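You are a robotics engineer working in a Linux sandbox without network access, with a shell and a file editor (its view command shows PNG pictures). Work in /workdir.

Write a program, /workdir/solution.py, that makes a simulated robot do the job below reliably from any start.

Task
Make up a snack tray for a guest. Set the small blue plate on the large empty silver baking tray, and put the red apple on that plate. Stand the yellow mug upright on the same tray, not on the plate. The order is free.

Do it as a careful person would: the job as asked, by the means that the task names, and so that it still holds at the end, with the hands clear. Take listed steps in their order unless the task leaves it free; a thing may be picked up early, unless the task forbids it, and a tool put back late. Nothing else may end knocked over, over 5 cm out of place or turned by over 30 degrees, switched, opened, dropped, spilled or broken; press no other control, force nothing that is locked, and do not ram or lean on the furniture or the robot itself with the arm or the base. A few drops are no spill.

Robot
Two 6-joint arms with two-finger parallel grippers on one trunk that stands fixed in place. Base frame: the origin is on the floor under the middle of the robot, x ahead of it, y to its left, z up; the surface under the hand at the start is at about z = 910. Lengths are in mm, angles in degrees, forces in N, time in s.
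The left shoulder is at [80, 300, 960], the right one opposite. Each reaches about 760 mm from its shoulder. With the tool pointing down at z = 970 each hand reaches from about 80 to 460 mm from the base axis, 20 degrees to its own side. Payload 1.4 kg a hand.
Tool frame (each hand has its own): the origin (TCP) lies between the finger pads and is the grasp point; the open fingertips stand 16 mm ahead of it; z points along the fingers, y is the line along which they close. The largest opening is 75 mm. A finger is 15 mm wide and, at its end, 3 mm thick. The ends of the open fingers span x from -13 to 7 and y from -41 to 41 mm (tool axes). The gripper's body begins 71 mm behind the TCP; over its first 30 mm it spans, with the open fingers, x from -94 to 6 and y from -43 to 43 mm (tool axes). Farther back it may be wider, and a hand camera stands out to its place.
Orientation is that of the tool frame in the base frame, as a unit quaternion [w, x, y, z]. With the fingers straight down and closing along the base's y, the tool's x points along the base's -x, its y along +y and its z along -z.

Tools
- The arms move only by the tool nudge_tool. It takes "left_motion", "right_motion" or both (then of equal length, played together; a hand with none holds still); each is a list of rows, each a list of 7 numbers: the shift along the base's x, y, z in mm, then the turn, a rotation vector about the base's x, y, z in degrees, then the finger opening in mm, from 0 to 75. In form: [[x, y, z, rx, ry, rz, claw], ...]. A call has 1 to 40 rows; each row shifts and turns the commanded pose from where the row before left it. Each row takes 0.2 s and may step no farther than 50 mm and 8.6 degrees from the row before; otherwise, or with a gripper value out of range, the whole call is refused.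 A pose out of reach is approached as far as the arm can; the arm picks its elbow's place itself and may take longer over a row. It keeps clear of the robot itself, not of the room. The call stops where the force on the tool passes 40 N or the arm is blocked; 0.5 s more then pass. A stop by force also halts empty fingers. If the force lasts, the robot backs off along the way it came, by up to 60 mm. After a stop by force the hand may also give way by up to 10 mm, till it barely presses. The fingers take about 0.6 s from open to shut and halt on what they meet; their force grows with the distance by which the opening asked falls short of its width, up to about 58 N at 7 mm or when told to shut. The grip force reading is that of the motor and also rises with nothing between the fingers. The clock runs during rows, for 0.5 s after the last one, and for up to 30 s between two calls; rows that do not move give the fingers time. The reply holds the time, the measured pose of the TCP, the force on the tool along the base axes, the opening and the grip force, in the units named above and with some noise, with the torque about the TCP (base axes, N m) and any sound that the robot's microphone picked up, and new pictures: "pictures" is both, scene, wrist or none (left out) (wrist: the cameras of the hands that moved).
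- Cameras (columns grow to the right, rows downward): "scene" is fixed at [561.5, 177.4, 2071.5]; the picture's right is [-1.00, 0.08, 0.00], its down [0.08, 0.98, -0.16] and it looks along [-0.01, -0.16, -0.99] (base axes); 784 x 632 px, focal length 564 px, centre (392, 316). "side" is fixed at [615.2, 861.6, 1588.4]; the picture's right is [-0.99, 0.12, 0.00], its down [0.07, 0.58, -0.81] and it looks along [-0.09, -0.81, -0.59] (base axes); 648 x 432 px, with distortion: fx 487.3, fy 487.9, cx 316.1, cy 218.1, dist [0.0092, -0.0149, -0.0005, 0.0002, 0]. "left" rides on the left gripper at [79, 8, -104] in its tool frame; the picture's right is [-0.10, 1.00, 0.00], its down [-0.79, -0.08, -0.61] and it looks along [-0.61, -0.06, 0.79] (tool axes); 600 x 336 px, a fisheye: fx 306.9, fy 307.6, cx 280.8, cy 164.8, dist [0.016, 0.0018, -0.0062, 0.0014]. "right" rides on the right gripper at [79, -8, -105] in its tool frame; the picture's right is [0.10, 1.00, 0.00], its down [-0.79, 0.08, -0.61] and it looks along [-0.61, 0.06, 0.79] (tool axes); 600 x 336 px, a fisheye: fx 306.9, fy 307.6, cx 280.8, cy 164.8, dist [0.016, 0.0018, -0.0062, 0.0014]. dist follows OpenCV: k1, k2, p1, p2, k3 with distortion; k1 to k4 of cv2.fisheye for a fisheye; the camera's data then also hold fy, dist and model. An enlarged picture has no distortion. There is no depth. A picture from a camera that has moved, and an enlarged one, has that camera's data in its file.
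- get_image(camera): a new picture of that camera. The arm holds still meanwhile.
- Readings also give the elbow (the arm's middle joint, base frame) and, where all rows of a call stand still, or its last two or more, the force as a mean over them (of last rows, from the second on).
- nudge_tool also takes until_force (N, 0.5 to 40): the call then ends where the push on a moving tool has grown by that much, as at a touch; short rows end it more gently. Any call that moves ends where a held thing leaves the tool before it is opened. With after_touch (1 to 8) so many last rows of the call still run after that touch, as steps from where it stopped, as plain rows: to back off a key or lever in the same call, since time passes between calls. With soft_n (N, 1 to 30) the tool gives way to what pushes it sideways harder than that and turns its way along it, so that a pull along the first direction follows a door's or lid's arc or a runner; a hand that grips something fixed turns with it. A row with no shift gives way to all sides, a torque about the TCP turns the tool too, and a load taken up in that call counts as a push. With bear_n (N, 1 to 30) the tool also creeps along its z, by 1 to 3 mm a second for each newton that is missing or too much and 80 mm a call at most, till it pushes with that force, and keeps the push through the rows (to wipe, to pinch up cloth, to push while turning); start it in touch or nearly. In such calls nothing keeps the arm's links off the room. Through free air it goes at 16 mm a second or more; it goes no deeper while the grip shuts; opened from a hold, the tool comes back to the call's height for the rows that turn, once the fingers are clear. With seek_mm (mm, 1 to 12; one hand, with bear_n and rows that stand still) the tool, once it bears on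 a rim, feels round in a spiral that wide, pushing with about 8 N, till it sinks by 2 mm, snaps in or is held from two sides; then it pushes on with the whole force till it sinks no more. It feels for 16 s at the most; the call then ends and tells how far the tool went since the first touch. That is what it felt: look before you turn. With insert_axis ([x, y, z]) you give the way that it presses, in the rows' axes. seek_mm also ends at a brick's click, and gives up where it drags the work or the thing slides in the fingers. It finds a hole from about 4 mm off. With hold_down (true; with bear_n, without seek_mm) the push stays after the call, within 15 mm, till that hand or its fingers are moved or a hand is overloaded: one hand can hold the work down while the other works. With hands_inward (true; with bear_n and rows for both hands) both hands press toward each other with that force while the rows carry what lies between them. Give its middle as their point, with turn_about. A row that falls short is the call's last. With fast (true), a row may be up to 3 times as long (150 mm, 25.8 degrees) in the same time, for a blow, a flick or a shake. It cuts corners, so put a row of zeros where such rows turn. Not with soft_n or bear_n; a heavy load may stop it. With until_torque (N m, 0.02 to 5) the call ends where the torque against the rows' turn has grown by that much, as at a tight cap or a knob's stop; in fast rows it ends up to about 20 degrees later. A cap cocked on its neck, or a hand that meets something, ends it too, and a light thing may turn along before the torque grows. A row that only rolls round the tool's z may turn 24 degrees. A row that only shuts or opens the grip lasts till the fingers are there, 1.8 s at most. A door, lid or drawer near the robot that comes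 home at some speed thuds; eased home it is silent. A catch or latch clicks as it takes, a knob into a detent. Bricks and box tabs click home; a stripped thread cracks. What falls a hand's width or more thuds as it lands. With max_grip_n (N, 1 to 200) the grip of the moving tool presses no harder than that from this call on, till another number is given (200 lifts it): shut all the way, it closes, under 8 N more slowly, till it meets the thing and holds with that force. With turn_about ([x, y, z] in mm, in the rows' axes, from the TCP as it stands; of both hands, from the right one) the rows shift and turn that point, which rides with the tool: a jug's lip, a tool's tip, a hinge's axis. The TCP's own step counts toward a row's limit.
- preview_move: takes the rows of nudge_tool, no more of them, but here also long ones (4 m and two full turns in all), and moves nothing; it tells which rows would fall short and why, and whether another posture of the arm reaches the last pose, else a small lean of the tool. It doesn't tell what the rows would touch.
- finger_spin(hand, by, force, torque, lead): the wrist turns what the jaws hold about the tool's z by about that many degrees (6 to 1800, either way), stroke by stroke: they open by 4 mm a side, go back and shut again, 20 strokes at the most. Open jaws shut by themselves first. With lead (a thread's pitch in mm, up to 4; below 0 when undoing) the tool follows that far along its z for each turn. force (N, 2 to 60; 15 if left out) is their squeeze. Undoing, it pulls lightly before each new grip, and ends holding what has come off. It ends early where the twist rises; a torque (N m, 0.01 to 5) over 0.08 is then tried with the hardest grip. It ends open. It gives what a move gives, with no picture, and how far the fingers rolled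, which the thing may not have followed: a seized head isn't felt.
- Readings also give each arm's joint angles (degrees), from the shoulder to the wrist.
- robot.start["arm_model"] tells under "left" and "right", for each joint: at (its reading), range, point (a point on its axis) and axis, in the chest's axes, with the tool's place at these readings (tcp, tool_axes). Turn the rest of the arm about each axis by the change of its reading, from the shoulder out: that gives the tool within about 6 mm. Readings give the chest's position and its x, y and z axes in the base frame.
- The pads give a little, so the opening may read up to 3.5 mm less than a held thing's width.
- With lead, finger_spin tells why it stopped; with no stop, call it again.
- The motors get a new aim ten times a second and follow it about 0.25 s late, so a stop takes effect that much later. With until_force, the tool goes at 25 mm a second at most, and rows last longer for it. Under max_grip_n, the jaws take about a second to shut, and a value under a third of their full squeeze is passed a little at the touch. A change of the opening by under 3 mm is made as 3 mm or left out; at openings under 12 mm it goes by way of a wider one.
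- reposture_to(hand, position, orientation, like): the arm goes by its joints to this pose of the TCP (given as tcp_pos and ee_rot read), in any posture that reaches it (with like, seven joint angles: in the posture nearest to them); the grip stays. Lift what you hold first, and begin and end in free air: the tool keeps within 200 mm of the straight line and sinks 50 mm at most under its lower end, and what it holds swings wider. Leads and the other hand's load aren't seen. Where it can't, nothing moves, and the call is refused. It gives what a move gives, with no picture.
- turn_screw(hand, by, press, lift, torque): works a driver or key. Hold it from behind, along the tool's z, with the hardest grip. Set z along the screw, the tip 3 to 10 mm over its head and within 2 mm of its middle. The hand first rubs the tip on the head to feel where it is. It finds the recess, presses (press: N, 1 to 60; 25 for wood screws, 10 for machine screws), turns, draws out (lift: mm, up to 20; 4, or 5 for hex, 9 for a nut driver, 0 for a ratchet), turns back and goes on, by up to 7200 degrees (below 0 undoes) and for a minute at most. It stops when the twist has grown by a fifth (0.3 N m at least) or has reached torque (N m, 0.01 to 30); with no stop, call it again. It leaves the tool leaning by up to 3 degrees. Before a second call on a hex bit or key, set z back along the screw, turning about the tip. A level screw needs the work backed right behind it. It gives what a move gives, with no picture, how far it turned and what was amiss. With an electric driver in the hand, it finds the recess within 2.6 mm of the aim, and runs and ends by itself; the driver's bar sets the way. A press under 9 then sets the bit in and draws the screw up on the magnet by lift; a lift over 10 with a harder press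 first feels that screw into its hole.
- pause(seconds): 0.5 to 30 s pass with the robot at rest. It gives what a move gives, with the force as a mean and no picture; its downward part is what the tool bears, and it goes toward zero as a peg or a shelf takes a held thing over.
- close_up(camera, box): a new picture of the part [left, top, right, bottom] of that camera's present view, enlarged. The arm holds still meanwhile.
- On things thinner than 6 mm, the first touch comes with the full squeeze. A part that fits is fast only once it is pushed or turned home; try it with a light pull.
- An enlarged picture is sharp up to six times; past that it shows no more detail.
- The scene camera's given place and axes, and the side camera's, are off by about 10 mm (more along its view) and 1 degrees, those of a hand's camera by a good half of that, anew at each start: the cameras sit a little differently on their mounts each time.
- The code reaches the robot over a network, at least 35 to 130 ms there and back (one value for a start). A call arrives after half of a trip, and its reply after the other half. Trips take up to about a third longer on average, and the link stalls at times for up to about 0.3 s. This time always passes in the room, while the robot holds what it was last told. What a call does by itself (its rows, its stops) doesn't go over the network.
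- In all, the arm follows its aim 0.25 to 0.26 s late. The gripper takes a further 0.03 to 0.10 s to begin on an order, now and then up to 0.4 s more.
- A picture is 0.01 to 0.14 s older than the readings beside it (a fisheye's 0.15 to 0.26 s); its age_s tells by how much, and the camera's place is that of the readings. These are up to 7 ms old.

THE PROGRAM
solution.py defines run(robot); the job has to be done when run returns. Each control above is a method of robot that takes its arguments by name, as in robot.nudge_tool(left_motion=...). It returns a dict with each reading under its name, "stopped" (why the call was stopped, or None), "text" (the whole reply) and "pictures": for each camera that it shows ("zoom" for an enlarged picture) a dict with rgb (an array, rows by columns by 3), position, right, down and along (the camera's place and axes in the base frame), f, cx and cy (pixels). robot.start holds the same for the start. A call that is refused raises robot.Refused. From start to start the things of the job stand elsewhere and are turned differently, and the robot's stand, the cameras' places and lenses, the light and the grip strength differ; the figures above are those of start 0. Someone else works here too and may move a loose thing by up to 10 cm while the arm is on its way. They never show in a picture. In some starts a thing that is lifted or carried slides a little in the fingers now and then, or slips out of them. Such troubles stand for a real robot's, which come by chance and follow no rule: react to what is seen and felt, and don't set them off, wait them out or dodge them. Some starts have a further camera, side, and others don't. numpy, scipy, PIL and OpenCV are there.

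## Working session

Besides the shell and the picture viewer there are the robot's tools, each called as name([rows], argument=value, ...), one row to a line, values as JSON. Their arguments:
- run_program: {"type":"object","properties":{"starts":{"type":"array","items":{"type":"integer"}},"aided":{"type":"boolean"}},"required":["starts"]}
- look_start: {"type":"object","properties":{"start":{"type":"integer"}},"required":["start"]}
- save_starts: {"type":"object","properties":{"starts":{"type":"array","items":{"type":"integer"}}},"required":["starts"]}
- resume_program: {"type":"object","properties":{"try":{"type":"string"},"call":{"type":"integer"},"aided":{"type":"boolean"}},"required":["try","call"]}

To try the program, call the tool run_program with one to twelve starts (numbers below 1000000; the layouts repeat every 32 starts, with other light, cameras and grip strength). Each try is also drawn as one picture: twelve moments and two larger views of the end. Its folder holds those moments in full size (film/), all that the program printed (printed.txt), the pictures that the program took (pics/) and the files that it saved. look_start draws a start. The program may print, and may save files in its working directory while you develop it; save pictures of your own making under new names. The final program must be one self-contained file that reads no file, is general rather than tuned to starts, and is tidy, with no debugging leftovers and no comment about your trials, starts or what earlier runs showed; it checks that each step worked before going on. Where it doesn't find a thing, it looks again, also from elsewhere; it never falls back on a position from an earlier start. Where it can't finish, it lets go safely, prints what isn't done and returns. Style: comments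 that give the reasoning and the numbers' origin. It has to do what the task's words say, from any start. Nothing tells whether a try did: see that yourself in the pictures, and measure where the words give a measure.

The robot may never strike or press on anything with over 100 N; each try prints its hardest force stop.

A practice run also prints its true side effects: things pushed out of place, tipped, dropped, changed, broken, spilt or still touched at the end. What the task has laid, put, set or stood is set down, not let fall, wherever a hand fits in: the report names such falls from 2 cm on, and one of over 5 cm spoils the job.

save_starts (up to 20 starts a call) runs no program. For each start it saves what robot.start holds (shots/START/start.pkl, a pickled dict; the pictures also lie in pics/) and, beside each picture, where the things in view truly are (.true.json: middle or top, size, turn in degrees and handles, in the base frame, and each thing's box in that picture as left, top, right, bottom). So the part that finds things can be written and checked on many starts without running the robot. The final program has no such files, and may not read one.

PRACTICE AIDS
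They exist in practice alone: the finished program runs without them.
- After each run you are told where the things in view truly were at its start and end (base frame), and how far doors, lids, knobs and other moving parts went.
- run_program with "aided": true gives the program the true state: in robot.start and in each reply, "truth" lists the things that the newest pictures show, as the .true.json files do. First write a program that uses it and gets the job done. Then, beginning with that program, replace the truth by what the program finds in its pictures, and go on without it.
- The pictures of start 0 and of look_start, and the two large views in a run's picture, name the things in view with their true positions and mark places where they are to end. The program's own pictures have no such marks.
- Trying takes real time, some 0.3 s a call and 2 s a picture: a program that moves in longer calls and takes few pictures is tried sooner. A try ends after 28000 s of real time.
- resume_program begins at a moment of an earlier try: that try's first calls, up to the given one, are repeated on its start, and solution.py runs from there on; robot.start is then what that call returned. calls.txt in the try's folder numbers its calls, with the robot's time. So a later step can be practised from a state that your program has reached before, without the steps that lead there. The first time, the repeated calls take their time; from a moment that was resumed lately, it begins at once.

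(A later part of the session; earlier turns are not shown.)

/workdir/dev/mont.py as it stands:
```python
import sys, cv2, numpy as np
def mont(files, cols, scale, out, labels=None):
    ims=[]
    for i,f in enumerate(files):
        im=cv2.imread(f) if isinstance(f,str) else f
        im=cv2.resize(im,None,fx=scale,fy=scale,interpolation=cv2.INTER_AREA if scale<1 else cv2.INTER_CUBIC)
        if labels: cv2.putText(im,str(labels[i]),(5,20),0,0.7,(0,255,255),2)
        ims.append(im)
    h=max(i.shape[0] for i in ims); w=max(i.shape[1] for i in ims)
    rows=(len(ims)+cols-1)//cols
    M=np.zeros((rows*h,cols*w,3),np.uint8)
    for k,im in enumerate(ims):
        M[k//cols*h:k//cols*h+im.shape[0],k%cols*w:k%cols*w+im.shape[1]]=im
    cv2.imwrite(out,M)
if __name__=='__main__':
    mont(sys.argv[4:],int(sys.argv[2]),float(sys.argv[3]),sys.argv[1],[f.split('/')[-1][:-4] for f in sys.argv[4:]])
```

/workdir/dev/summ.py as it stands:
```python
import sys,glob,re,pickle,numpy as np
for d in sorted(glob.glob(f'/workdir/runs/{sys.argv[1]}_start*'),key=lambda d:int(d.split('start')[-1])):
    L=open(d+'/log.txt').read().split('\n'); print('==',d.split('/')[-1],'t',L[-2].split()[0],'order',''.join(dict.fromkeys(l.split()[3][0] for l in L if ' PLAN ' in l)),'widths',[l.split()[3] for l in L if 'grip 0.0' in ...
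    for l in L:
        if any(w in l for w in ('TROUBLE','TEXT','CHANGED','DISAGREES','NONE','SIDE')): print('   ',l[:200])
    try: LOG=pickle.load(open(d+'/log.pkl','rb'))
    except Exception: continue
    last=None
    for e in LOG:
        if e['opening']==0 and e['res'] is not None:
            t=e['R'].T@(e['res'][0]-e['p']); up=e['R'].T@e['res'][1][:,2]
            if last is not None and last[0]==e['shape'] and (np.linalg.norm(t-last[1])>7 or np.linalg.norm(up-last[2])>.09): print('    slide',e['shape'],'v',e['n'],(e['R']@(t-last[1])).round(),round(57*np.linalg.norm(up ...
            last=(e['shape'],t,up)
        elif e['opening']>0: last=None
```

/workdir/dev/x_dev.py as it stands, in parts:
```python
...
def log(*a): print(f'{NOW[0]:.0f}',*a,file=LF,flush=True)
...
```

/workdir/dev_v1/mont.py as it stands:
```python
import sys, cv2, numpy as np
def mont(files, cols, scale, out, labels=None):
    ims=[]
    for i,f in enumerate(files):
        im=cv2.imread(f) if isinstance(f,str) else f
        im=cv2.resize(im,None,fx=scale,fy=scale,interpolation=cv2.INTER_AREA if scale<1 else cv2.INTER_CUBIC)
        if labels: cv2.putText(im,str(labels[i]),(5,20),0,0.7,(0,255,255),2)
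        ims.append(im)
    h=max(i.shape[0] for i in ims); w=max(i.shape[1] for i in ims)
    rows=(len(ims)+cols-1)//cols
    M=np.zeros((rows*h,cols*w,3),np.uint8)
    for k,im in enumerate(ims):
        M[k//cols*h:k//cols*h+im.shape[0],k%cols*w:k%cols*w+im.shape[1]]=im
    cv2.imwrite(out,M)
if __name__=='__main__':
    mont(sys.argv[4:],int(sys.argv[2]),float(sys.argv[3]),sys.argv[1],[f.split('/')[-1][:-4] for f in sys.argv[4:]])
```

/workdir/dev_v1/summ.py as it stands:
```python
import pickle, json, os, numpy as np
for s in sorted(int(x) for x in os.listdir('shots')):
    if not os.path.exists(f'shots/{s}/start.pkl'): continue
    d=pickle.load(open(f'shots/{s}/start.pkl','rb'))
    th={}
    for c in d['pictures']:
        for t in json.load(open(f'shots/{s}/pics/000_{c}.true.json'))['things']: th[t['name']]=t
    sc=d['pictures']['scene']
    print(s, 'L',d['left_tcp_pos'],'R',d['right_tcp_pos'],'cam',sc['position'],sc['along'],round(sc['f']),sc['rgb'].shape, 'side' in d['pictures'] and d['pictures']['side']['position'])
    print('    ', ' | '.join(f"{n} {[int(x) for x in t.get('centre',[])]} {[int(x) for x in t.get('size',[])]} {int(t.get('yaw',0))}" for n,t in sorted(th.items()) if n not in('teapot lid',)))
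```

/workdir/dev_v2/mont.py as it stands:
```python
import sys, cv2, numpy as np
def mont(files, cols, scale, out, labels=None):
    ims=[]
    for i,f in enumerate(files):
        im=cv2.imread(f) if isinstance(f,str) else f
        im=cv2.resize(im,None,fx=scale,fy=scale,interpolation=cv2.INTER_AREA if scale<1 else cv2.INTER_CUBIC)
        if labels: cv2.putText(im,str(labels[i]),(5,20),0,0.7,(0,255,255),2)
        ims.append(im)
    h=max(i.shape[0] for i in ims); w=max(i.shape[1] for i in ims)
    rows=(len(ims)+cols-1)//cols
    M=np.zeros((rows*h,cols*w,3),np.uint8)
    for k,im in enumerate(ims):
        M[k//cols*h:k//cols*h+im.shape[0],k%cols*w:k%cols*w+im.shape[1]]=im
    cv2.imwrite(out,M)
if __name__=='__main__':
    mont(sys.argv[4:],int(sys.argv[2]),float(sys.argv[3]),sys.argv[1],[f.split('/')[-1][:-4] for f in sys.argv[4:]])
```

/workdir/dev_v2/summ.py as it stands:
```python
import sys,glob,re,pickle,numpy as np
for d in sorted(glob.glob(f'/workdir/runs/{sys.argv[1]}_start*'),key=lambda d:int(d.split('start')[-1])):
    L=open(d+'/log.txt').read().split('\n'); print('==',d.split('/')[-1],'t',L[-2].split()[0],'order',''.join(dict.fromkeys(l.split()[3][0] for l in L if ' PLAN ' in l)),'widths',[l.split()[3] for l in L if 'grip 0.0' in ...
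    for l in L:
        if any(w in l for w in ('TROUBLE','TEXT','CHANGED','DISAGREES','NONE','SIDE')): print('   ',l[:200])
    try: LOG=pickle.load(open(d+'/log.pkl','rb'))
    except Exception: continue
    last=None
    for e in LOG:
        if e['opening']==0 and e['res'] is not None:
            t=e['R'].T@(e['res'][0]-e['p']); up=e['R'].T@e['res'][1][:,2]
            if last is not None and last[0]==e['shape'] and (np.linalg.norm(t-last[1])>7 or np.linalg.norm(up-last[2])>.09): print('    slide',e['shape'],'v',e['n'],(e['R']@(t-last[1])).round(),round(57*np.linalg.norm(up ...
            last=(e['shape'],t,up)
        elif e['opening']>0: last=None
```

run_program(starts=[416,417,418,419,420,421,422,423,424,425,426,427])

```text
start 416: the program ran to its end; ended at 204 s after 137 calls; force stops 0; side effects: none; picture: runs/029_start416/film.png
truly, at the start (base frame, mm): small plate middle [557.0, -352.0, 934.0], turned -14.0 degrees; baking tray middle [639.0, 119.0, 919.0], turned -179.0 degrees; eating apple middle [569.0, 369.0, 940.0], turned -100.0 degrees; mug middle [449.0, 415.0, 956.0], turned 161.0 degrees; granite worktop saver middle [530.0, -350.0, 917.0], turned -178.0 degrees; teapot lid middle [578.0, -745.0, 1037.0], turned -180.0 degrees; lettuce heart middle [728.0, 420.0, 933.0], turned -180.0 degrees; teapot middle [572.0, -748.0, 969.0], turned -152.0 degrees
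truly, at the end (base frame, mm): small plate middle [663.0, 144.0, 924.0], turned 26.0 degrees; baking tray middle [639.0, 119.0, 919.0], turned -179.0 degrees; eating apple middle [667.0, 141.0, 949.0], turned -137.0 degrees; mug middle [530.0, 99.0, 960.0], turned 114.0 degrees; granite worktop saver middle [530.0, -350.0, 917.0], turned -178.0 degrees
Looking again: the plate is not seen where it was
The snack tray is made up.

start 417: the program ran to its end; ended at 246 s after 165 calls; force stops 0; side effects: none; picture: runs/029_start417/film.png
truly, at the start (base frame, mm): small plate middle [517.0, -316.0, 934.0], turned -127.0 degrees; baking tray middle [530.0, 84.0, 919.0], turned -5.0 degrees; eating apple middle [651.0, 392.0, 940.0], turned 123.0 degrees; mug middle [477.0, 426.0, 956.0], turned -99.0 degrees; granite worktop saver middle [580.0, -300.0, 917.0], turned -178.0 degrees; wrapped biscuit middle [663.0, -168.0, 937.0], turned -160.0 degrees; wrapped biscuit middle [665.0, -165.0, 928.0], turned -120.0 degrees; crockery cupboard left door middle [394.0, 362.0, 498.0], turned to 0.0 degrees (shut 0.0, open 100.0); crockery cupboard right door middle [394.0, -154.0, 498.0], turned to 0.0 degrees (shut 0.0, open 88.0)
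truly, at the end (base frame, mm): small plate middle [571.0, 105.0, 924.0], turned -94.0 degrees; baking tray middle [530.0, 84.0, 919.0], turned -5.0 degrees; eating apple middle [575.0, 115.0, 949.0], turned 79.0 degrees; mug middle [401.0, 65.0, 960.0], turned -168.0 degrees; granite worktop saver middle [580.0, -300.0, 917.0], turned -178.0 degrees
truly, parts that move: crockery cupboard left door turns from 0 (shut) to 100 (open) degrees: 0 at the start, 0 to 0 on the way, 0 at the end; crockery cupboard right door turns from 0 (shut) to 88 (open) degrees: 0 at the start, 0 to 0 on the way, 0 at the end
Looking again: the right arm stopped: stopped in row 10 (right hand): the held thing left the tool; the commanded pose is now the measured one
Looking again: the plate is not seen where it was
The snack tray is made up.

start 418: the program ran to its end; ended at 184 s after 129 calls; force stops 0; side effects: none; picture: runs/029_start418/film.png
truly, at the start (base frame, mm): small plate middle [571.0, -424.0, 934.0], turned -117.0 degrees; baking tray middle [580.0, 20.0, 919.0], turned -180.0 degrees; eating apple middle [713.0, 282.0, 940.0], turned 2.0 degrees; mug middle [458.0, 321.0, 956.0], turned -90.0 degrees; granite worktop saver middle [580.0, -400.0, 917.0], turned -178.0 degrees; crockery cupboard left door middle [394.0, 262.0, 498.0], turned to 0.0 degrees (shut 0.0, open 100.0); sink cupboard left door middle [132.0, -612.0, 498.0], turned to 0.0 degrees (shut 0.0, open 84.0)
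truly, at the end (base frame, mm): small plate middle [604.0, 45.0, 924.0], turned -71.0 degrees; baking tray middle [580.0, 20.0, 919.0], turned 180.0 degrees; eating apple middle [611.0, 49.0, 949.0], turned -56.0 degrees; mug middle [466.0, -21.0, 960.0], turned -121.0 degrees; granite worktop saver middle [580.0, -400.0, 917.0], turned -178.0 degrees
truly, parts that move: crockery cupboard left door turns from 0 (shut) to 100 (open) degrees: 0 at the start, 0 to 0 on the way, 0 at the end; sink cupboard left door turns from 0 (shut) to 84 (open) degrees: 0 at the start, 0 to 0 on the way, 0 at the end
The snack tray is made up.

start 419: the program ran to its end; ended at 199 s after 143 calls; force stops 0; side effects: none; picture: runs/029_start419/film.png
truly, at the start (base frame, mm): small plate middle [511.0, -333.0, 934.0], turned 89.0 degrees; baking tray middle [544.0, 107.0, 919.0], turned -167.0 degrees; eating apple middle [642.0, 465.0, 940.0], turned -62.0 degrees; mug middle [433.0, 380.0, 956.0], turned -133.0 degrees; granite worktop saver middle [580.0, -300.0, 917.0], turned -178.0 degrees; crockery cupboard left door middle [394.0, 362.0, 498.0], turned to 0.0 degrees (shut 0.0, open 100.0); teapot lid middle [628.0, -695.0, 1037.0], turned -180.0 degrees; teapot middle [622.0, -698.0, 969.0], turned -152.0 degrees
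truly, at the end (base frame, mm): small plate middle [580.0, 141.0, 924.0], turned 119.0 degrees; baking tray middle [544.0, 107.0, 919.0], turned -167.0 degrees; eating apple middle [590.0, 139.0, 949.0], turned -94.0 degrees; mug middle [443.0, 35.0, 960.0], turned -172.0 degrees; granite worktop saver middle [580.0, -300.0, 917.0], turned -178.0 degrees
truly, parts that move: crockery cupboard left door turns from 0 (shut) to 100 (open) degrees: 0 at the start, 0 to 0 on the way, 0 at the end
Looking again: the mug is not seen where it was
The snack tray is made up.

start 420: the program ran to its end; ended at 201 s after 138 calls; force stops 0; side effects: none; picture: runs/029_start420/film.png
truly, at the start (base frame, mm): small plate middle [580.0, -427.0, 934.0], turned -141.0 degrees; baking tray middle [565.0, 60.0, 919.0], turned -1.0 degrees; eating apple middle [668.0, 354.0, 940.0], turned 100.0 degrees; mug middle [554.0, 283.0, 956.0], turned 85.0 degrees; granite worktop saver middle [580.0, -400.0, 917.0], turned -178.0 degrees; wrapped biscuit middle [663.0, -268.0, 937.0], turned -160.0 degrees; wrapped biscuit middle [665.0, -265.0, 928.0], turned -120.0 degrees; crockery cupboard left door middle [394.0, 262.0, 498.0], turned to 0.0 degrees (shut 0.0, open 100.0); crockery cupboard right door middle [394.0, -254.0, 498.0], turned to 0.0 degrees (shut 0.0, open 88.0)
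truly, at the end (base frame, mm): small plate middle [601.0, 83.0, 924.0], turned -98.0 degrees; baking tray middle [565.0, 60.0, 919.0], turned -1.0 degrees; eating apple middle [608.0, 76.0, 949.0], turned 66.0 degrees; mug middle [461.0, 44.0, 960.0], turned 60.0 degrees; granite worktop saver middle [580.0, -400.0, 917.0], turned -178.0 degrees
truly, parts that move: crockery cupboard left door turns from 0 (shut) to 100 (open) degrees: 0 at the start, 0 to 0 on the way, 0 at the end; crockery cupboard right door turns from 0 (shut) to 88 (open) degrees: 0 at the start, 0 to 0 on the way, 0 at the end
Looking again: the plate is not seen where it was
The snack tray is made up.

start 421: the program ran to its end; ended at 183 s after 128 calls; force stops 0; side effects: none; picture: runs/029_start421/film.png
truly, at the start (base frame, mm): small plate middle [514.0, -345.0, 934.0], turned -165.0 degrees; baking tray middle [574.0, 45.0, 919.0], turned -93.0 degrees; eating apple middle [637.0, 393.0, 940.0], turned -114.0 degrees; mug middle [507.0, 353.0, 956.0], turned 150.0 degrees; granite worktop saver middle [580.0, -400.0, 917.0], turned -178.0 degrees; crockery cupboard left door middle [394.0, 262.0, 498.0], turned to 0.0 degrees (shut 0.0, open 100.0); sink cupboard left door middle [132.0, -612.0, 498.0], turned to 0.0 degrees (shut 0.0, open 84.0); wrapped biscuit middle [663.0, -268.0, 937.0], turned -160.0 degrees; wrapped biscuit middle [665.0, -265.0, 928.0], turned -120.0 degrees
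truly, at the end (base frame, mm): small plate middle [603.0, 128.0, 924.0], turned -123.0 degrees; baking tray middle [574.0, 45.0, 919.0], turned -93.0 degrees; eating apple middle [608.0, 124.0, 949.0], turned -148.0 degrees; mug middle [518.0, 31.0, 960.0], turned 100.0 degrees; granite worktop saver middle [580.0, -400.0, 917.0], turned -178.0 degrees
truly, parts that move: crockery cupboard left door turns from 0 (shut) to 100 (open) degrees: 0 at the start, 0 to 0 on the way, 0 at the end; sink cupboard left door turns from 0 (shut) to 84 (open) degrees: 0 at the start, 0 to 0 on the way, 0 at the end
The snack tray is made up.

start 422: the program ran to its end; ended at 188 s after 133 calls; force stops 0; side effects: none; picture: runs/029_start422/film.png
truly, at the start (base frame, mm): small plate middle [479.0, -501.0, 934.0], turned 8.0 degrees; baking tray middle [538.0, 1.0, 919.0], turned 2.0 degrees; eating apple middle [688.0, 198.0, 940.0], turned -167.0 degrees; mug middle [392.0, 253.0, 956.0], turned -22.0 degrees; granite worktop saver middle [530.0, -450.0, 917.0], turned -178.0 degrees; wrapped biscuit middle [613.0, -318.0, 937.0], turned -160.0 degrees; wrapped biscuit middle [615.0, -315.0, 928.0], turned -120.0 degrees; lettuce heart middle [728.0, 320.0, 933.0], turned -180.0 degrees
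truly, at the end (base frame, mm): small plate middle [580.0, 25.0, 924.0], turned 69.0 degrees; baking tray middle [538.0, 1.0, 919.0], turned 2.0 degrees; eating apple middle [587.0, 18.0, 949.0], turned 174.0 degrees; mug middle [441.0, 30.0, 960.0], turned -38.0 degrees; granite worktop saver middle [530.0, -450.0, 917.0], turned -178.0 degrees; wrapped biscuit middle [613.0, -318.0, 937.0], turned -160.0 degrees; wrapped biscuit middle [615.0, -315.0, 928.0], turned -120.0 degrees
Looking again: the mug is not seen where it was
The snack tray is made up.

start 423: the program ran to its end; ended at 202 s after 136 calls; force stops 0; side effects: none; picture: runs/029_start423/film.png
truly, at the start (base frame, mm): small plate middle [509.0, -349.0, 934.0], turned -64.0 degrees; baking tray middle [520.0, 65.0, 919.0], turned 12.0 degrees; eating apple middle [642.0, 406.0, 940.0], turned -149.0 degrees; mug middle [513.0, 437.0, 956.0], turned 143.0 degrees; granite worktop saver middle [580.0, -350.0, 917.0], turned -178.0 degrees; crockery cupboard left door middle [394.0, 312.0, 498.0], turned to 0.0 degrees (shut 0.0, open 100.0); sink cupboard left door middle [132.0, -562.0, 498.0], turned to 0.0 degrees (shut 0.0, open 84.0)
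truly, at the end (base frame, mm): small plate middle [577.0, 84.0, 924.0], turned -11.0 degrees; baking tray middle [520.0, 65.0, 919.0], turned 12.0 degrees; eating apple middle [584.0, 97.0, 949.0], turned -164.0 degrees; mug middle [430.0, 62.0, 960.0], turned 118.0 degrees; granite worktop saver middle [580.0, -350.0, 917.0], turned -178.0 degrees
truly, parts that move: crockery cupboard left door turns from 0 (shut) to 100 (open) degrees: 0 at the start, 0 to 0 on the way, 0 at the end; sink cupboard left door turns from 0 (shut) to 84 (open) degrees: 0 at the start, 0 to 0 on the way, 0 at the end
Looking again: the apple is not seen where it was
The snack tray is made up.

start 424: the program ran to its end; ended at 227 s after 158 calls; force stops 0; side effects: none; picture: runs/029_start424/film.png
truly, at the start (base frame, mm): small plate middle [499.0, -373.0, 934.0], turned -134.0 degrees; baking tray middle [574.0, 77.0, 919.0], turned 165.0 degrees; eating apple middle [679.0, 328.0, 940.0], turned -127.0 degrees; mug middle [485.0, 386.0, 956.0], turned -80.0 degrees; granite worktop saver middle [530.0, -350.0, 917.0], turned -178.0 degrees; teapot lid middle [578.0, -745.0, 1037.0], turned -180.0 degrees
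truly, at the end (base frame, mm): small plate middle [612.0, 96.0, 924.0], turned -89.0 degrees; baking tray middle [574.0, 77.0, 919.0], turned 165.0 degrees; eating apple middle [605.0, 89.0, 949.0], turned -151.0 degrees; mug middle [441.0, 48.0, 960.0], turned -136.0 degrees; granite worktop saver middle [530.0, -350.0, 917.0], turned -178.0 degrees
Looking again: the left arm stopped: stopped in row 1 (left hand): the held thing left the tool; the commanded pose is now the measured one
The snack tray is made up.

start 425: the program ran to its end; ended at 269 s after 194 calls; force stops 0; side effects: keeper tipped; picture: runs/029_start425/film.png
truly, at the start (base frame, mm): small plate middle [508.0, -397.0, 934.0], turned 128.0 degrees; baking tray middle [525.0, 95.0, 919.0], turned 85.0 degrees; eating apple middle [783.0, 256.0, 940.0], turned 80.0 degrees; mug middle [553.0, 442.0, 956.0], turned 21.0 degrees; granite worktop saver middle [580.0, -350.0, 917.0], turned -178.0 degrees; crockery cupboard left door middle [394.0, 312.0, 498.0], turned to 0.0 degrees (shut 0.0, open 100.0); sink cupboard left door middle [132.0, -562.0, 498.0], turned to 0.0 degrees (shut 0.0, open 84.0)
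truly, at the end (base frame, mm): small plate middle [556.0, 174.0, 924.0], turned -177.0 degrees; baking tray middle [525.0, 95.0, 919.0], turned 85.0 degrees; eating apple middle [563.0, 170.0, 949.0], turned 109.0 degrees; mug middle [506.0, 64.0, 960.0], turned -32.0 degrees; granite worktop saver middle [580.0, -350.0, 917.0], turned -178.0 degrees
truly, parts that move: crockery cupboard left door turns from 0 (shut) to 100 (open) degrees: 0 at the start, 0 to 0 on the way, 0 at the end; sink cupboard left door turns from 0 (shut) to 84 (open) degrees: 0 at the start, 0 to 0 on the way, 0 at the end
Looking again: the apple was missed
Looking again: the left arm stopped: stopped in row 11 (left hand): the arm was blocked; the commanded pose is now the measured one
The snack tray is made up.

start 426: the program ran to its end; ended at 184 s after 129 calls; force stops 0; side effects: none; picture: runs/029_start426/film.png
truly, at the start (base frame, mm): small plate middle [496.0, -320.0, 934.0], turned 11.0 degrees; baking tray middle [544.0, 122.0, 919.0], turned 107.0 degrees; eating apple middle [616.0, 427.0, 940.0], turned 18.0 degrees; mug middle [441.0, 440.0, 956.0], turned 125.0 degrees; granite worktop saver middle [580.0, -350.0, 917.0], turned -178.0 degrees; wrapped biscuit middle [663.0, -218.0, 937.0], turned -160.0 degrees; wrapped biscuit middle [665.0, -215.0, 928.0], turned -120.0 degrees; crockery cupboard left door middle [394.0, 312.0, 498.0], turned to 0.0 degrees (shut 0.0, open 100.0); crockery cupboard right door middle [394.0, -204.0, 498.0], turned to 0.0 degrees (shut 0.0, open 88.0)
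truly, at the end (base frame, mm): small plate middle [546.0, 216.0, 924.0], turned 65.0 degrees; baking tray middle [544.0, 122.0, 919.0], turned 107.0 degrees; eating apple middle [556.0, 213.0, 949.0], turned -5.0 degrees; mug middle [510.0, 57.0, 960.0], turned 72.0 degrees; granite worktop saver middle [580.0, -350.0, 917.0], turned -178.0 degrees
truly, parts that move: crockery cupboard left door turns from 0 (shut) to 100 (open) degrees: 0 at the start, 0 to 0 on the way, 0 at the end; crockery cupboard right door turns from 0 (shut) to 88 (open) degrees: 0 at the start, 0 to 0 on the way, 0 at the end
The snack tray is made up.

start 427: the program ran to its end; ended at 188 s after 133 calls; force stops 0; side effects: none; picture: runs/029_start427/film.png
truly, at the start (base frame, mm): small plate middle [543.0, -421.0, 934.0], turned 26.0 degrees; baking tray middle [595.0, 27.0, 919.0], turned 17.0 degrees; eating apple middle [671.0, 269.0, 940.0], turned 10.0 degrees; mug middle [468.0, 435.0, 956.0], turned 177.0 degrees; granite worktop saver middle [580.0, -400.0, 917.0], turned -178.0 degrees; crockery cupboard left door middle [394.0, 262.0, 498.0], turned to 0.0 degrees (shut 0.0, open 100.0); sink cupboard left door middle [132.0, -612.0, 498.0], turned to 0.0 degrees (shut 0.0, open 84.0)
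truly, at the end (base frame, mm): small plate middle [633.0, 63.0, 924.0], turned 73.0 degrees; baking tray middle [595.0, 27.0, 919.0], turned 17.0 degrees; eating apple middle [639.0, 54.0, 949.0], turned -10.0 degrees; mug middle [459.0, 56.0, 960.0], turned 133.0 degrees; granite worktop saver middle [580.0, -400.0, 917.0], turned -178.0 degrees
truly, parts that move: crockery cupboard left door turns from 0 (shut) to 100 (open) degrees: 0 at the start, 0 to 0 on the way, 0 at the end; sink cupboard left door turns from 0 (shut) to 84 (open) degrees: 0 at the start, 0 to 0 on the way, 0 at the end; pan cupboard drawer slides from 0 (shut) to 400 (open) mm: 0 at the start, 0 to 0 on the way, 0 at the end
The snack tray is made up.
```

```bash
cd /workdir; sed -n '28,85p' runs/029_start425/log.txt | cut -c1-210; python3 dev/summ.py 029 | cut -c1-170 | grep -v TEXT
```

```text
54   LOWER to [504.1 130.2 922.1] tilt 59.0 yaw 44
60      down [938.7, 930.6, 928.2, 927.5, 926.9]
61    grip 20.0 19.7 0.0 [510.  133.1 930.9]
69    move 22 to [ 222.7 -393.9 1064.2] tilt 33.0 err [-1.5  0.3  1.8] zmax 1074.0
69 v10 SURVEY tray [563.4  73.9 910. ] 86 m0.96 | plate [593.5 155.3 914. ] m1.00 | mug [565.6 418.2 910. ] m0.84 h20 | apple [817.3 241.7 910. ] m1.00 clutter 131
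69 PLAN left apple mug_first False cost 20.04 21.44 tilt 73.0 yaw -4 y [0.3 0.6 0.7]
69 PLAN right apple mug_first False cost 520.46 521.99 tilt 76.0 yaw 58 y [-0.6  0.2 -0.7]
78    move 22 to [725.2 246.5 991.2] tilt 73.0 err [-1.1  0.9 -1.1] zmax 1112.0
80  v11 locate apple [774.9 252.5 938.1] d [-42.4  10.8  28.1] up [ 0. -0.] m0.89 v1.00 tool [10.3  0.8 54.6] w75.0 
80    offset [-42.4  10.8  28.1] 
80 PLAN left apple mug_first False cost 3.44 3.7 tilt 64.0 yaw -14 y [0.4 0.8 0.4]
85  v12 locate apple [783.1 257.2 940.2] d [8.2 4.7 2.1] up [ 0. -0.] m0.83 v1.00 tool [  4.6   6.  104. ] w75.0 
88    settle [731.5 268.3 999.8] err [ -2.9  -1.1 -15.2] [ 0.   1.6 -0.1] sag [ 0.1 -0.  -1.2  0.4 -0.1  0.1]
88  v13 locate apple [780.6 253.1 936.9] d [-2.5 -4.  -3.3] up [ 0. -0.] m0.78 v1.00 tool [-8.1  3.  56.2] w75.0 
92  v14 locate apple [781.7 253.  937.2] d [ 1.2 -0.1  0.3] up [ 0. -0.] m0.77 v1.00 tool [ 0.4  1.3 34.6] w75.0 
92    offset [-35.6  11.3  27.2] 
94    settle [752.8 258.6 985.4] err [-0.3  0.3  6.5] [ 0.1 -0.5  0.1] sag [ 0.1 -0.1 -0.1 -0.3 -0.1  0.1]
96    settle [772.  253.9 975.8] err [-6.3  0.4 -0.9] [-0.4  0.2 -0.1] sag [-0.   0.9 -1.9  1.3 -0.1  0.4]
96    apple in tool [ 1.5  2.2 17.7]
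99    grip 0.0 0.0 18.7 [765.5 253.9 967. ]
99 TROUBLE the apple was missed
99 recover at [765.5 253.9 967. ] 0.0 
101    grip 75.0 75.0 0.1 [766.2 254.8 967.1]
107    move 20 to [ 222.6  393.9 1064.2] tilt 34.0 err [1.1 2.  0.6] zmax 1124.0
107 recovered 
107 v15 SURVEY tray [563.5  73.8 910. ] 86 m0.97 | plate [593.5 155.4 914. ] m1.00 | mug [565.9 418.2 910. ] m0.81 h20 | apple [840.1 226.3 910. ] m1.00 clutter 133
107 PLAN left apple mug_first False cost 14.15 14.88 tilt 70.0 yaw -15 y [0.4 0.7 0.6]
107 PLAN right apple mug_first False cost 543.08 544.61 tilt 76.0 yaw 46 y [-0.6  0.3 -0.7]
115    move 19 to [ 716.6  258.8 1023.5] tilt 69.0 err [-0.5 -2.5 -4.4] zmax 1109.0
118  v16 locate apple [804.6 236.5 939.7] d [ 0.1 -1.1  2.5] up [ 0. -0.] m0.97 v1.00 tool [ 13.7  -6.7 102.3] w75.0 
118    offset [-35.5  10.2  29.7] 
118 PLAN left apple mug_first False cost 15.27 16.5 tilt 70.0 yaw -15 y [0.4 0.6 0.7]
121  v17 locate apple [801.6 237.2 940.6] d [-3.   0.7  0.9] up [ 0. -0.] m0.86 v1.00 tool [ 1.1 -0.4 92.6] w75.0 
124  v18 locate apple [799.8 239.5 938.7] d [-1.8  2.3 -1.9] up [ 0. -0.] m0.91 v1.00 tool [ 6.8 -1.8 59.2] w75.0 
125  v19 locate apple [799.5 236.7 937.2] d [-0.3 -2.8 -1.5] up [ 0. -0.] m0.88 v1.00 tool [ 4.1 -4.7 35.6] w75.0 
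125    offset [-40.5  10.4  27.2] 
130    settle [788.7 237.2 974.1] err [-0.1  1.  -4. ] [-0.3  0.6  0.2] sag [-0.2  1.5  0.5  1.   0.2  0.4]
130    apple in tool [ 0.5  1.5 11.4]
131    grip 0.0 62.2 28.3 [790.6 238.6 970.2]
134    settle [791.4 238.9 997.6] err [-4.4  0.9 -2.1] [ 0.1  0.9 -0. ] sag [-0.1  0.4 -0.5 -0.9  0.1 -0. ]
138    TEXT ['stopped in row 11 (left hand): the arm was blocked; the commanded pose is now the measured one']
138 TROUBLE the left arm stopped: stopped in row 11 (left hand): the arm was blocked; the commanded pose is now the measured one
138 recover at [667.6 206.1 996.6] 62.2 
138   LOWER to [667.6 206.1 936.6] tilt 62.0 yaw -17
148      down [985.3, 985.9, 985.1, 984.2, 981.0, 977.6, 976.6, 975.6, 975.1, 974.8]
149    grip 75.0 75.0 0.1 [680.2 206.2 981.9]
155    move 19 to [ 222.6  393.9 1064.2] tilt 34.0 err [-3.  -3.2  4. ] zmax 1082.0
155 recovered 
155 v20 SURVEY tray [563.5  73.6 910. ] 85 m0.98 | plate [593.2 155.4 914. ] m1.00 | mug [565.8 418.3 910. ] m0.85 h20 | apple [754.2 201.7 910. ] m1.00 clutter 131
155 PLAN left apple mug_first False cost 1.69 2.11 tilt 58.0 yaw -28 y [0.6 0.7 0.3]
162    move 17 to [ 645.7  248.2 1034.9] tilt 57.0 err [  0.1  10.5 -18.2] zmax 1111.0
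165  v21 locate apple [721.9 214.1 934.7] d [ 8.2  2.  -2.5] up [-0. -0.] m0.77 v1.00 tool [ -5.5  -1.9 102.3] w75.0 
165    offset [-32.3  12.4  24.7] 
165 PLAN left apple mug_first False cost 2.13 2.27 tilt 55.0 yaw 3 y [-0.3  0.9 -0.4]
170    move 14 to [ 643.9  212.1 1023.5] tilt 55.0 err [0.4 0.3 8.5] zmax 1023.0
171  v22 locate apple [722.  213.3 935.5] d [ 0.1 -0.8  0.8] up [-0. -0.] m0.78 v1.00 tool [ 1.5 -0.1 96.1] w75.0 
174  v23 locate apple [720.5 215.2 933. ] d [-1.5  1.9 -2.5] up [-0. -0.] m0.78 v1.00 tool [ 5.   4.  61.9] w75.0 
177    settle [694.1 215.5 985.7] err [-0.6 -0.7 -4.3] [-0.   0.6 -0.2] sag [ 0.2 -0.7  0.5 -0.3 -0.5 -0. ]
== 029_start416 t 200 order pma widths ['4.9', '8.5', '62.4'] surveys 6
    21 TROUBLE the plate is not seen where it was
    75  v13 locate plate NONE 
    120  v18 locate mug NONE 
== 029_start417 t 241 order pma widths ['3.4', '4.9', '5.7', '63.1'] surveys 7
    44 TROUBLE the right arm stopped: stopped in row 10 (right hand): the held thing left the tool; the commanded pose is now the measured one
    65 TROUBLE the plate is not seen where it was
    103  v15 locate plate NONE 
    108  v16 locate plate NONE 
    162  v23 locate mug NONE 
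    165  v24 locate mug NONE 
    170  v25 locate mug NONE 
== 029_start418 t 180 order pma widths ['3.5', '6.1', '64.8'] surveys 5
== 029_start419 t 195 order pma widths ['4.8', '7.6', '63.6'] surveys 6
    82  v13 locate mug NONE 
    82 TROUBLE the mug is not seen where it was
    113  v18 locate mug NONE 
    117  v19 locate mug NONE 
    120  v20 locate mug NONE 
== 029_start420 t 196 order pma widths ['5.1', '5.5', '64.0'] surveys 6
    25 TROUBLE the plate is not seen where it was
    69  v11 locate plate NONE 
    114  v17 locate mug NONE 
== 029_start421 t 179 order pma widths ['3.4', '8.4', '65.0'] surveys 5
    48  v8 locate plate NONE 
    53  v9 locate plate NONE 
    98  v15 locate mug NONE 
    106  v17 locate mug NONE 
== 029_start422 t 184 order pam widths ['3.8', '65.0', '6.4'] surveys 6
    133  v18 locate mug NONE 
    133 TROUBLE the mug is not seen where it was
    158  v23 locate mug NONE 
== 029_start423 t 198 order pma widths ['3.6', '7.9', '62.6'] surveys 6
    102  v15 locate mug NONE 
    133 v19 CHANGED tray [531.3  64.7 910. ] 12 m0.87 | plate [588.4  84.5 914. ] m0.98 | mug [448.7  47.8 914. ] m0.70 h120 | apple [619.2 413.8 910. ] m0.80
    136    offset [ 7.2 11.1 10.7] DISAGREES
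    136 TROUBLE the apple is not seen where it was
== 029_start424 t 222 order pma widths ['3.3', '7.5', '63.3', '65.1'] surveys 6
    106  v16 locate mug NONE 
    111  v17 locate mug NONE 
    156 TROUBLE the left arm stopped: stopped in row 1 (left hand): the held thing left the tool; the commanded pose is now the measured one
== 029_start425 t 265 order pam widths ['5.7', '0.0', '62.2', '63.3', '7.8'] surveys 7
    99 TROUBLE the apple was missed
    138 TROUBLE the left arm stopped: stopped in row 11 (left hand): the arm was blocked; the commanded pose is now the measured one
    236  v30 locate mug NONE 
    245  v32 locate mug NONE 
== 029_start426 t 180 order pma widths ['3.4', '8.1', '63.2'] surveys 5
    50  v8 locate plate NONE 
    56  v9 locate plate NONE 
    102  v15 locate mug NONE 
== 029_start427 t 184 order pam widths ['5.3', '64.4', '6.5'] surveys 5
    166  v23 locate mug NONE 
```

```bash
cd /workdir; awk '$2>129 && $2<150' runs/029_start425/calls.txt | head -12; ls runs/029_start425/film; cat > solution.py <<'E'
def run(robot):
    print(robot.start["text"][:1500])
    import cv2
    for c in ("scene","left"):
        cv2.imwrite(c+"_now.png",robot.get_image(camera=c)["pictures"][c]["rgb"][...,::-1])
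E
python3 - <<'E'
import glob,re,numpy as np
rows=[]
for f in sorted(glob.glob('/workdir/runs/0[12]*_start*/log.txt')):
    L=open(f).read().split('\n'); side=None; last={}; first={}
    for l in L:
        if ' PLAN ' in l: side=l.split()[2]
        m=re.search(r'(offset|bearings) \[([^\]]*)\]',l)
        if m and 'DISAG' not in l:
            v=np.array(m.group(2).split(),float)
            if side=='left' and 'left' not in first and 'right' in last: first['left']=v; rows.append([*last['right'],*v])
            last[side]=v
r=np.array(rows); np.set_printoptions(precision=1,suppress=True)
print(len(r)); 
for n,d in (('none',r[:,3:]),('from right',r[:,3:]-r[:,:3])): print(n,d.mean(0),d.std(0),np.percentile(np.linalg.norm(d[:,:2],axis=1),[50,90,97,100]))
E
```

```text
89 129.9 s nudge_tool
90 131.3 s nudge_tool
91 133.3 s nudge_tool
92 134.4 s nudge_tool
93 137.8 s nudge_tool
94 138.6 s nudge_tool
95 139.3 s nudge_tool
96 140.1 s nudge_tool
97 140.9 s nudge_tool
98 141.6 s nudge_tool
99 142.4 s nudge_tool
100 143.1 s nudge_tool
00_0s.png
01_19s.png
02_49s.png
03_64s.png
04_78s.png
05_99s.png
06_129s.png
07_155s.png
08_189s.png
09_214s.png
10_265s.png
11_269s.png
72
none [4.7 2.  3.6] [16.7 14.6 11.4] [18.6 37.  40.6 47.8]
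from right [ 4.1 -4.3  5.3] [12.3  9.9 19.1] [10.5 24.7 33.6 63.5]
```

resume_program(try="029_start425", call=93, aided=true)

```text
start 425: the program ran to its end; ended at 138 s after 2 calls; force stops 0; side effects: keeper is still touched; picture: runs/030_start425/film.png
truly, at the start (base frame, mm): small plate middle [508.0, -397.0, 934.0], turned 128.0 degrees; baking tray middle [525.0, 95.0, 919.0], turned 85.0 degrees; eating apple middle [783.0, 256.0, 940.0], turned 80.0 degrees; mug middle [553.0, 442.0, 956.0], turned 21.0 degrees; granite worktop saver middle [580.0, -350.0, 917.0], turned -178.0 degrees; crockery cupboard left door middle [394.0, 312.0, 498.0], turned to 0.0 degrees (shut 0.0, open 100.0); sink cupboard left door middle [132.0, -562.0, 498.0], turned to 0.0 degrees (shut 0.0, open 84.0)
truly, at the end (base frame, mm): small plate middle [556.0, 174.0, 924.0], turned -177.0 degrees; baking tray middle [525.0, 95.0, 919.0], turned 85.0 degrees; eating apple middle [699.0, 203.0, 1001.0], turned 92.0 degrees; mug middle [553.0, 442.0, 956.0], turned 21.0 degrees; lettuce heart middle [778.0, 420.0, 933.0], turned -180.0 degrees; granite worktop saver middle [580.0, -350.0, 917.0], turned -178.0 degrees; wrapped biscuit middle [665.0, -215.0, 928.0], turned -120.0 degrees; wrapped biscuit middle [663.0, -218.0, 937.0], turned -160.0 degrees
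truly, parts that move: crockery cupboard left door turns from 0 (shut) to 100 (open) degrees: 0 at the start, 0 to 0 on the way, 0 at the end; sink cupboard left door turns from 0 (shut) to 84 (open) degrees: 0 at the start, 0 to 0 on the way, 0 at the end
time_s: 137.8
left_tcp_pos: [667.4, 206.2, 996.7]
left_ee_rot: [0.5, 0.43, 0.744, 0.111]
left_contact_force: [3.0, -0.9, 0.8]
left_torque: [0.07, -0.04, -0.01]
left_gripper_width: 62.2
left_finger_force: 27.9
left_joint angles: [9.9, 33.8, 0.0, 79.0, 5.8, 83.4, -46.2]
left_elbow: [224.1, 271.0, 1179.0]
right_tcp_pos: [220.0, -394.2, 1064.7]
right_ee_rot: [0.273, 0.25, 0.926, -0.078]
right_contact_force: [-0.1, -0.2, 0.0]
right_torque: [-0.02, 0.0, -0.03]
right_gripper_width: 19.7
right_finger_force: 0.2
right_joint angles: [-29.9, -35.4, 0.0, 112.1, 70.3, 90.7, 0.1]
right_elbow: [-55.0, -233.9, 1174.8]
left joints allow a turn about the tool's z of: [70.0, -160.0]
chest position: [0.1, -0.0, 959.9]
chest axes: [[1.0, 0.0, -0.0001], [0.0, 1.0, 0.0], [0.0001, 0.0, 1.0]]
stops so far: 1
stopped in row 11 (left hand): the arm was blocked; the commanded pose is now the measured one
```

```bash
cd /workdir; ls runs/030_start425 runs/030_start425/pics | head -30; python3 dev/mont.py /tmp/m.png 2 1 runs/030_start425/scene_now.png runs/030_start425/left_now.png runs/030_start425/film/$(ls runs/030_start425/film | tail -1)
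```

```text
runs/030_start425:
calls.txt
film
film.png
left_now.png
pics
printed.txt
scene_now.png
solution.py

runs/030_start425/pics:
116_scene.json
116_scene.png
117_left.json
117_left.png
```

View /tmp/m.png

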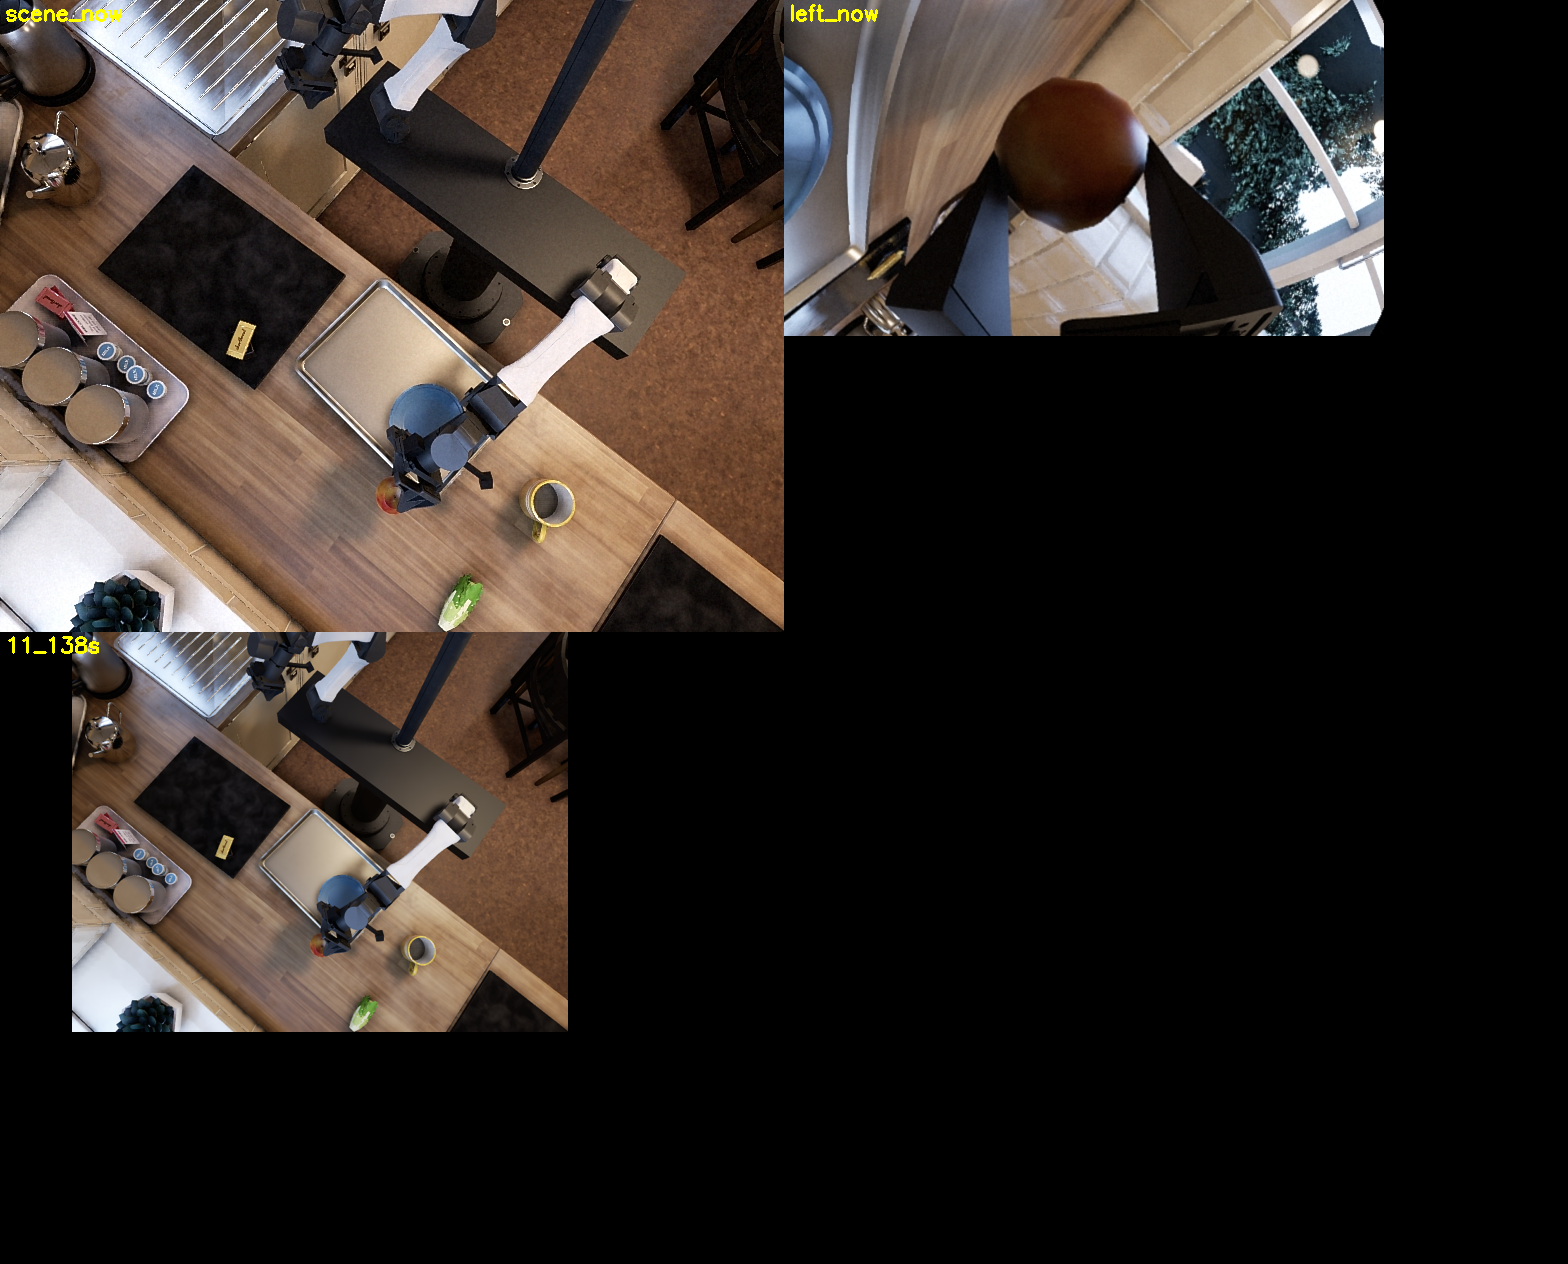

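```bash
cd /workdir; cat > solution.py <<'E'
import numpy as np
def show(r):
    t=[x for x in r.get("truth",[]) if x["name"]=="eating apple"]
    print(r["time_s"],r["left_tcp_pos"],r["left_joint angles"],r["left_elbow"],t and t[0]["centre"],r.get("stopped"))
def run(robot):
    show(robot.start)
    for k in range(8):
        show(robot.nudge_tool(left_motion=[[-8,-2,1,0,0,0,0]],pictures="wrist"))
E
```

```text
(no output)
```

resume_program(try="029_start425", call=92, aided=true)

```text
start 425: the program ran to its end; ended at 141 s after 8 calls; force stops 0; side effects: keeper is still touched; picture: runs/031_start425/film.png
truly, at the start (base frame, mm): small plate middle [508.0, -397.0, 934.0], turned 128.0 degrees; baking tray middle [525.0, 95.0, 919.0], turned 85.0 degrees; eating apple middle [783.0, 256.0, 940.0], turned 80.0 degrees; mug middle [553.0, 442.0, 956.0], turned 21.0 degrees; granite worktop saver middle [580.0, -350.0, 917.0], turned -178.0 degrees; crockery cupboard left door middle [394.0, 312.0, 498.0], turned to 0.0 degrees (shut 0.0, open 100.0); sink cupboard left door middle [132.0, -562.0, 498.0], turned to 0.0 degrees (shut 0.0, open 84.0)
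truly, at the end (base frame, mm): small plate middle [556.0, 174.0, 924.0], turned -177.0 degrees; baking tray middle [525.0, 95.0, 919.0], turned 85.0 degrees; eating apple middle [743.0, 225.0, 943.0], turned 91.0 degrees; mug middle [553.0, 442.0, 956.0], turned 21.0 degrees; lettuce heart middle [778.0, 420.0, 933.0], turned -180.0 degrees; granite worktop saver middle [580.0, -350.0, 917.0], turned -178.0 degrees
truly, parts that move: crockery cupboard left door turns from 0 (shut) to 100 (open) degrees: 0 at the start, 0 to 0 on the way, 0 at the end; sink cupboard left door turns from 0 (shut) to 84 (open) degrees: 0 at the start, 0 to 0 on the way, 0 at the end
134.4 [787.0, 239.8, 995.4] [5.6, 65.9, 0.0, 29.4, 15.2, 81.9, -53.2] [320.1, 274.0, 1068.0] [794.0, 240.0, 940.0] None
135.2 [778.8, 238.9, 962.4] [5.8, 64.3, 0.0, 36.8, 13.1, 82.1, -53.1] [317.0, 273.8, 1074.1] [795.0, 239.0, 940.0] None
135.9 [770.3, 236.2, 973.1] [6.1, 59.7, 0.0, 43.7, 10.0, 82.2, -53.1] [307.2, 273.8, 1093.0] [796.0, 236.0, 982.0] None
136.7 [764.0, 234.4, 970.2] [6.4, 57.4, 0.0, 48.8, 7.4, 82.4, -53.0] [300.9, 272.8, 1102.2] [788.0, 234.0, 958.0] None
137.4 [755.4, 232.3, 974.2] [6.7, 54.1, 0.0, 54.3, 4.8, 82.7, -52.9] [291.9, 273.1, 1114.9] [775.0, 232.0, 940.0] None
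138.2 [747.3, 230.7, 974.1] [7.0, 51.7, 0.0, 58.7, 2.9, 83.0, -52.9] [285.0, 272.1, 1123.7] [767.0, 230.0, 940.0] None
139.0 [738.4, 229.1, 973.9] [7.2, 49.2, 0.0, 63.0, 1.2, 83.3, -52.8] [277.9, 272.1, 1132.0] [758.0, 229.0, 941.0] None
139.7 [731.0, 226.7, 974.6] [7.6, 47.3, 0.0, 66.1, 0.1, 83.6, -52.6] [272.0, 272.1, 1138.9] [751.0, 226.0, 942.0] None
140.5 [722.4, 225.0, 976.3] [7.9, 45.0, 0.0, 69.9, -1.5, 83.9, -52.5] [265.0, 271.1, 1147.0] [743.0, 225.0, 943.0] None
```

```bash
cd /workdir; cat > solution.py <<'E'
import numpy as np
def show(r):
    t=[x for x in r.get("truth",[]) if x["name"]=="eating apple"]
    print(r.get("time_s"),r["left_tcp_pos"][::2],[r["left_joint angles"][k] for k in (1,3,4)],t and t[0]["centre"][::2])
def run(robot):
    show(robot.start)
    for k in range(26):
        show(robot.get_image(camera="left"))
E
```

```text
(no output)
```

resume_program(try="029_start425", call=92, aided=true)

```text
start 425: the program crashed; ended at 134 s after 1 calls; force stops 0; side effects: keeper is still touched; picture: runs/032_start425/film.png
truly, at the start (base frame, mm): small plate middle [508.0, -397.0, 934.0], turned 128.0 degrees; baking tray middle [525.0, 95.0, 919.0], turned 85.0 degrees; eating apple middle [783.0, 256.0, 940.0], turned 80.0 degrees; mug middle [553.0, 442.0, 956.0], turned 21.0 degrees; granite worktop saver middle [580.0, -350.0, 917.0], turned -178.0 degrees; crockery cupboard left door middle [394.0, 312.0, 498.0], turned to 0.0 degrees (shut 0.0, open 100.0); sink cupboard left door middle [132.0, -562.0, 498.0], turned to 0.0 degrees (shut 0.0, open 84.0)
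truly, at the end (base frame, mm): small plate middle [556.0, 174.0, 924.0], turned -177.0 degrees; baking tray middle [525.0, 95.0, 919.0], turned 85.0 degrees; eating apple middle [794.0, 240.0, 940.0], turned 91.0 degrees; mug middle [553.0, 442.0, 956.0], turned 21.0 degrees; lettuce heart middle [778.0, 420.0, 933.0], turned -180.0 degrees; granite worktop saver middle [580.0, -350.0, 917.0], turned -178.0 degrees; potted succulent middle [1072.0, 475.0, 1155.0], turned -152.0 degrees; potted succulent middle [1072.0, -5.0, 1155.0], turned -172.0 degrees
truly, parts that move: crockery cupboard left door turns from 0 (shut) to 100 (open) degrees: 0 at the start, 0 to 0 on the way, 0 at the end; sink cupboard left door turns from 0 (shut) to 84 (open) degrees: 0 at the start, 0 to 0 on the way, 0 at the end
134.4 [787.0, 995.4] [65.9, 29.4, 15.2] [794.0, 940.0]
Traceback (most recent call last):
  File "solution.py", line 8, in run
    show(robot.get_image(camera="left"))
    ~~~~^^^^^^^^^^^^^^^^^^^^^^^^^^^^^^^^
  File "solution.py", line 4, in show
    print(r.get("time_s"),r["left_tcp_pos"][::2],[r["left_joint angles"][k] for k in (1,3,4)],t and t[0]["centre"][::2])
                          ~^^^^^^^^^^^^^^^^
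KeyError: 'left_tcp_pos'
```

```bash
cd /workdir; cat > solution.py <<'E'
import numpy as np
def run(robot):
    t0=0
    for k in range(30):
        r=robot.get_image(camera="left")
        t=[x for x in r.get("truth",[]) if x["name"]=="eating apple"]
        if k==0: print(r.keys(), r["text"][:100])
        print(r.get("time_s"),np.round(r["pictures"]["left"]["position"][::2]),t and t[0]["centre"][::2])
    print(robot.pause(seconds=0.5)["time_s"])
E
```

```text
(no output)
```

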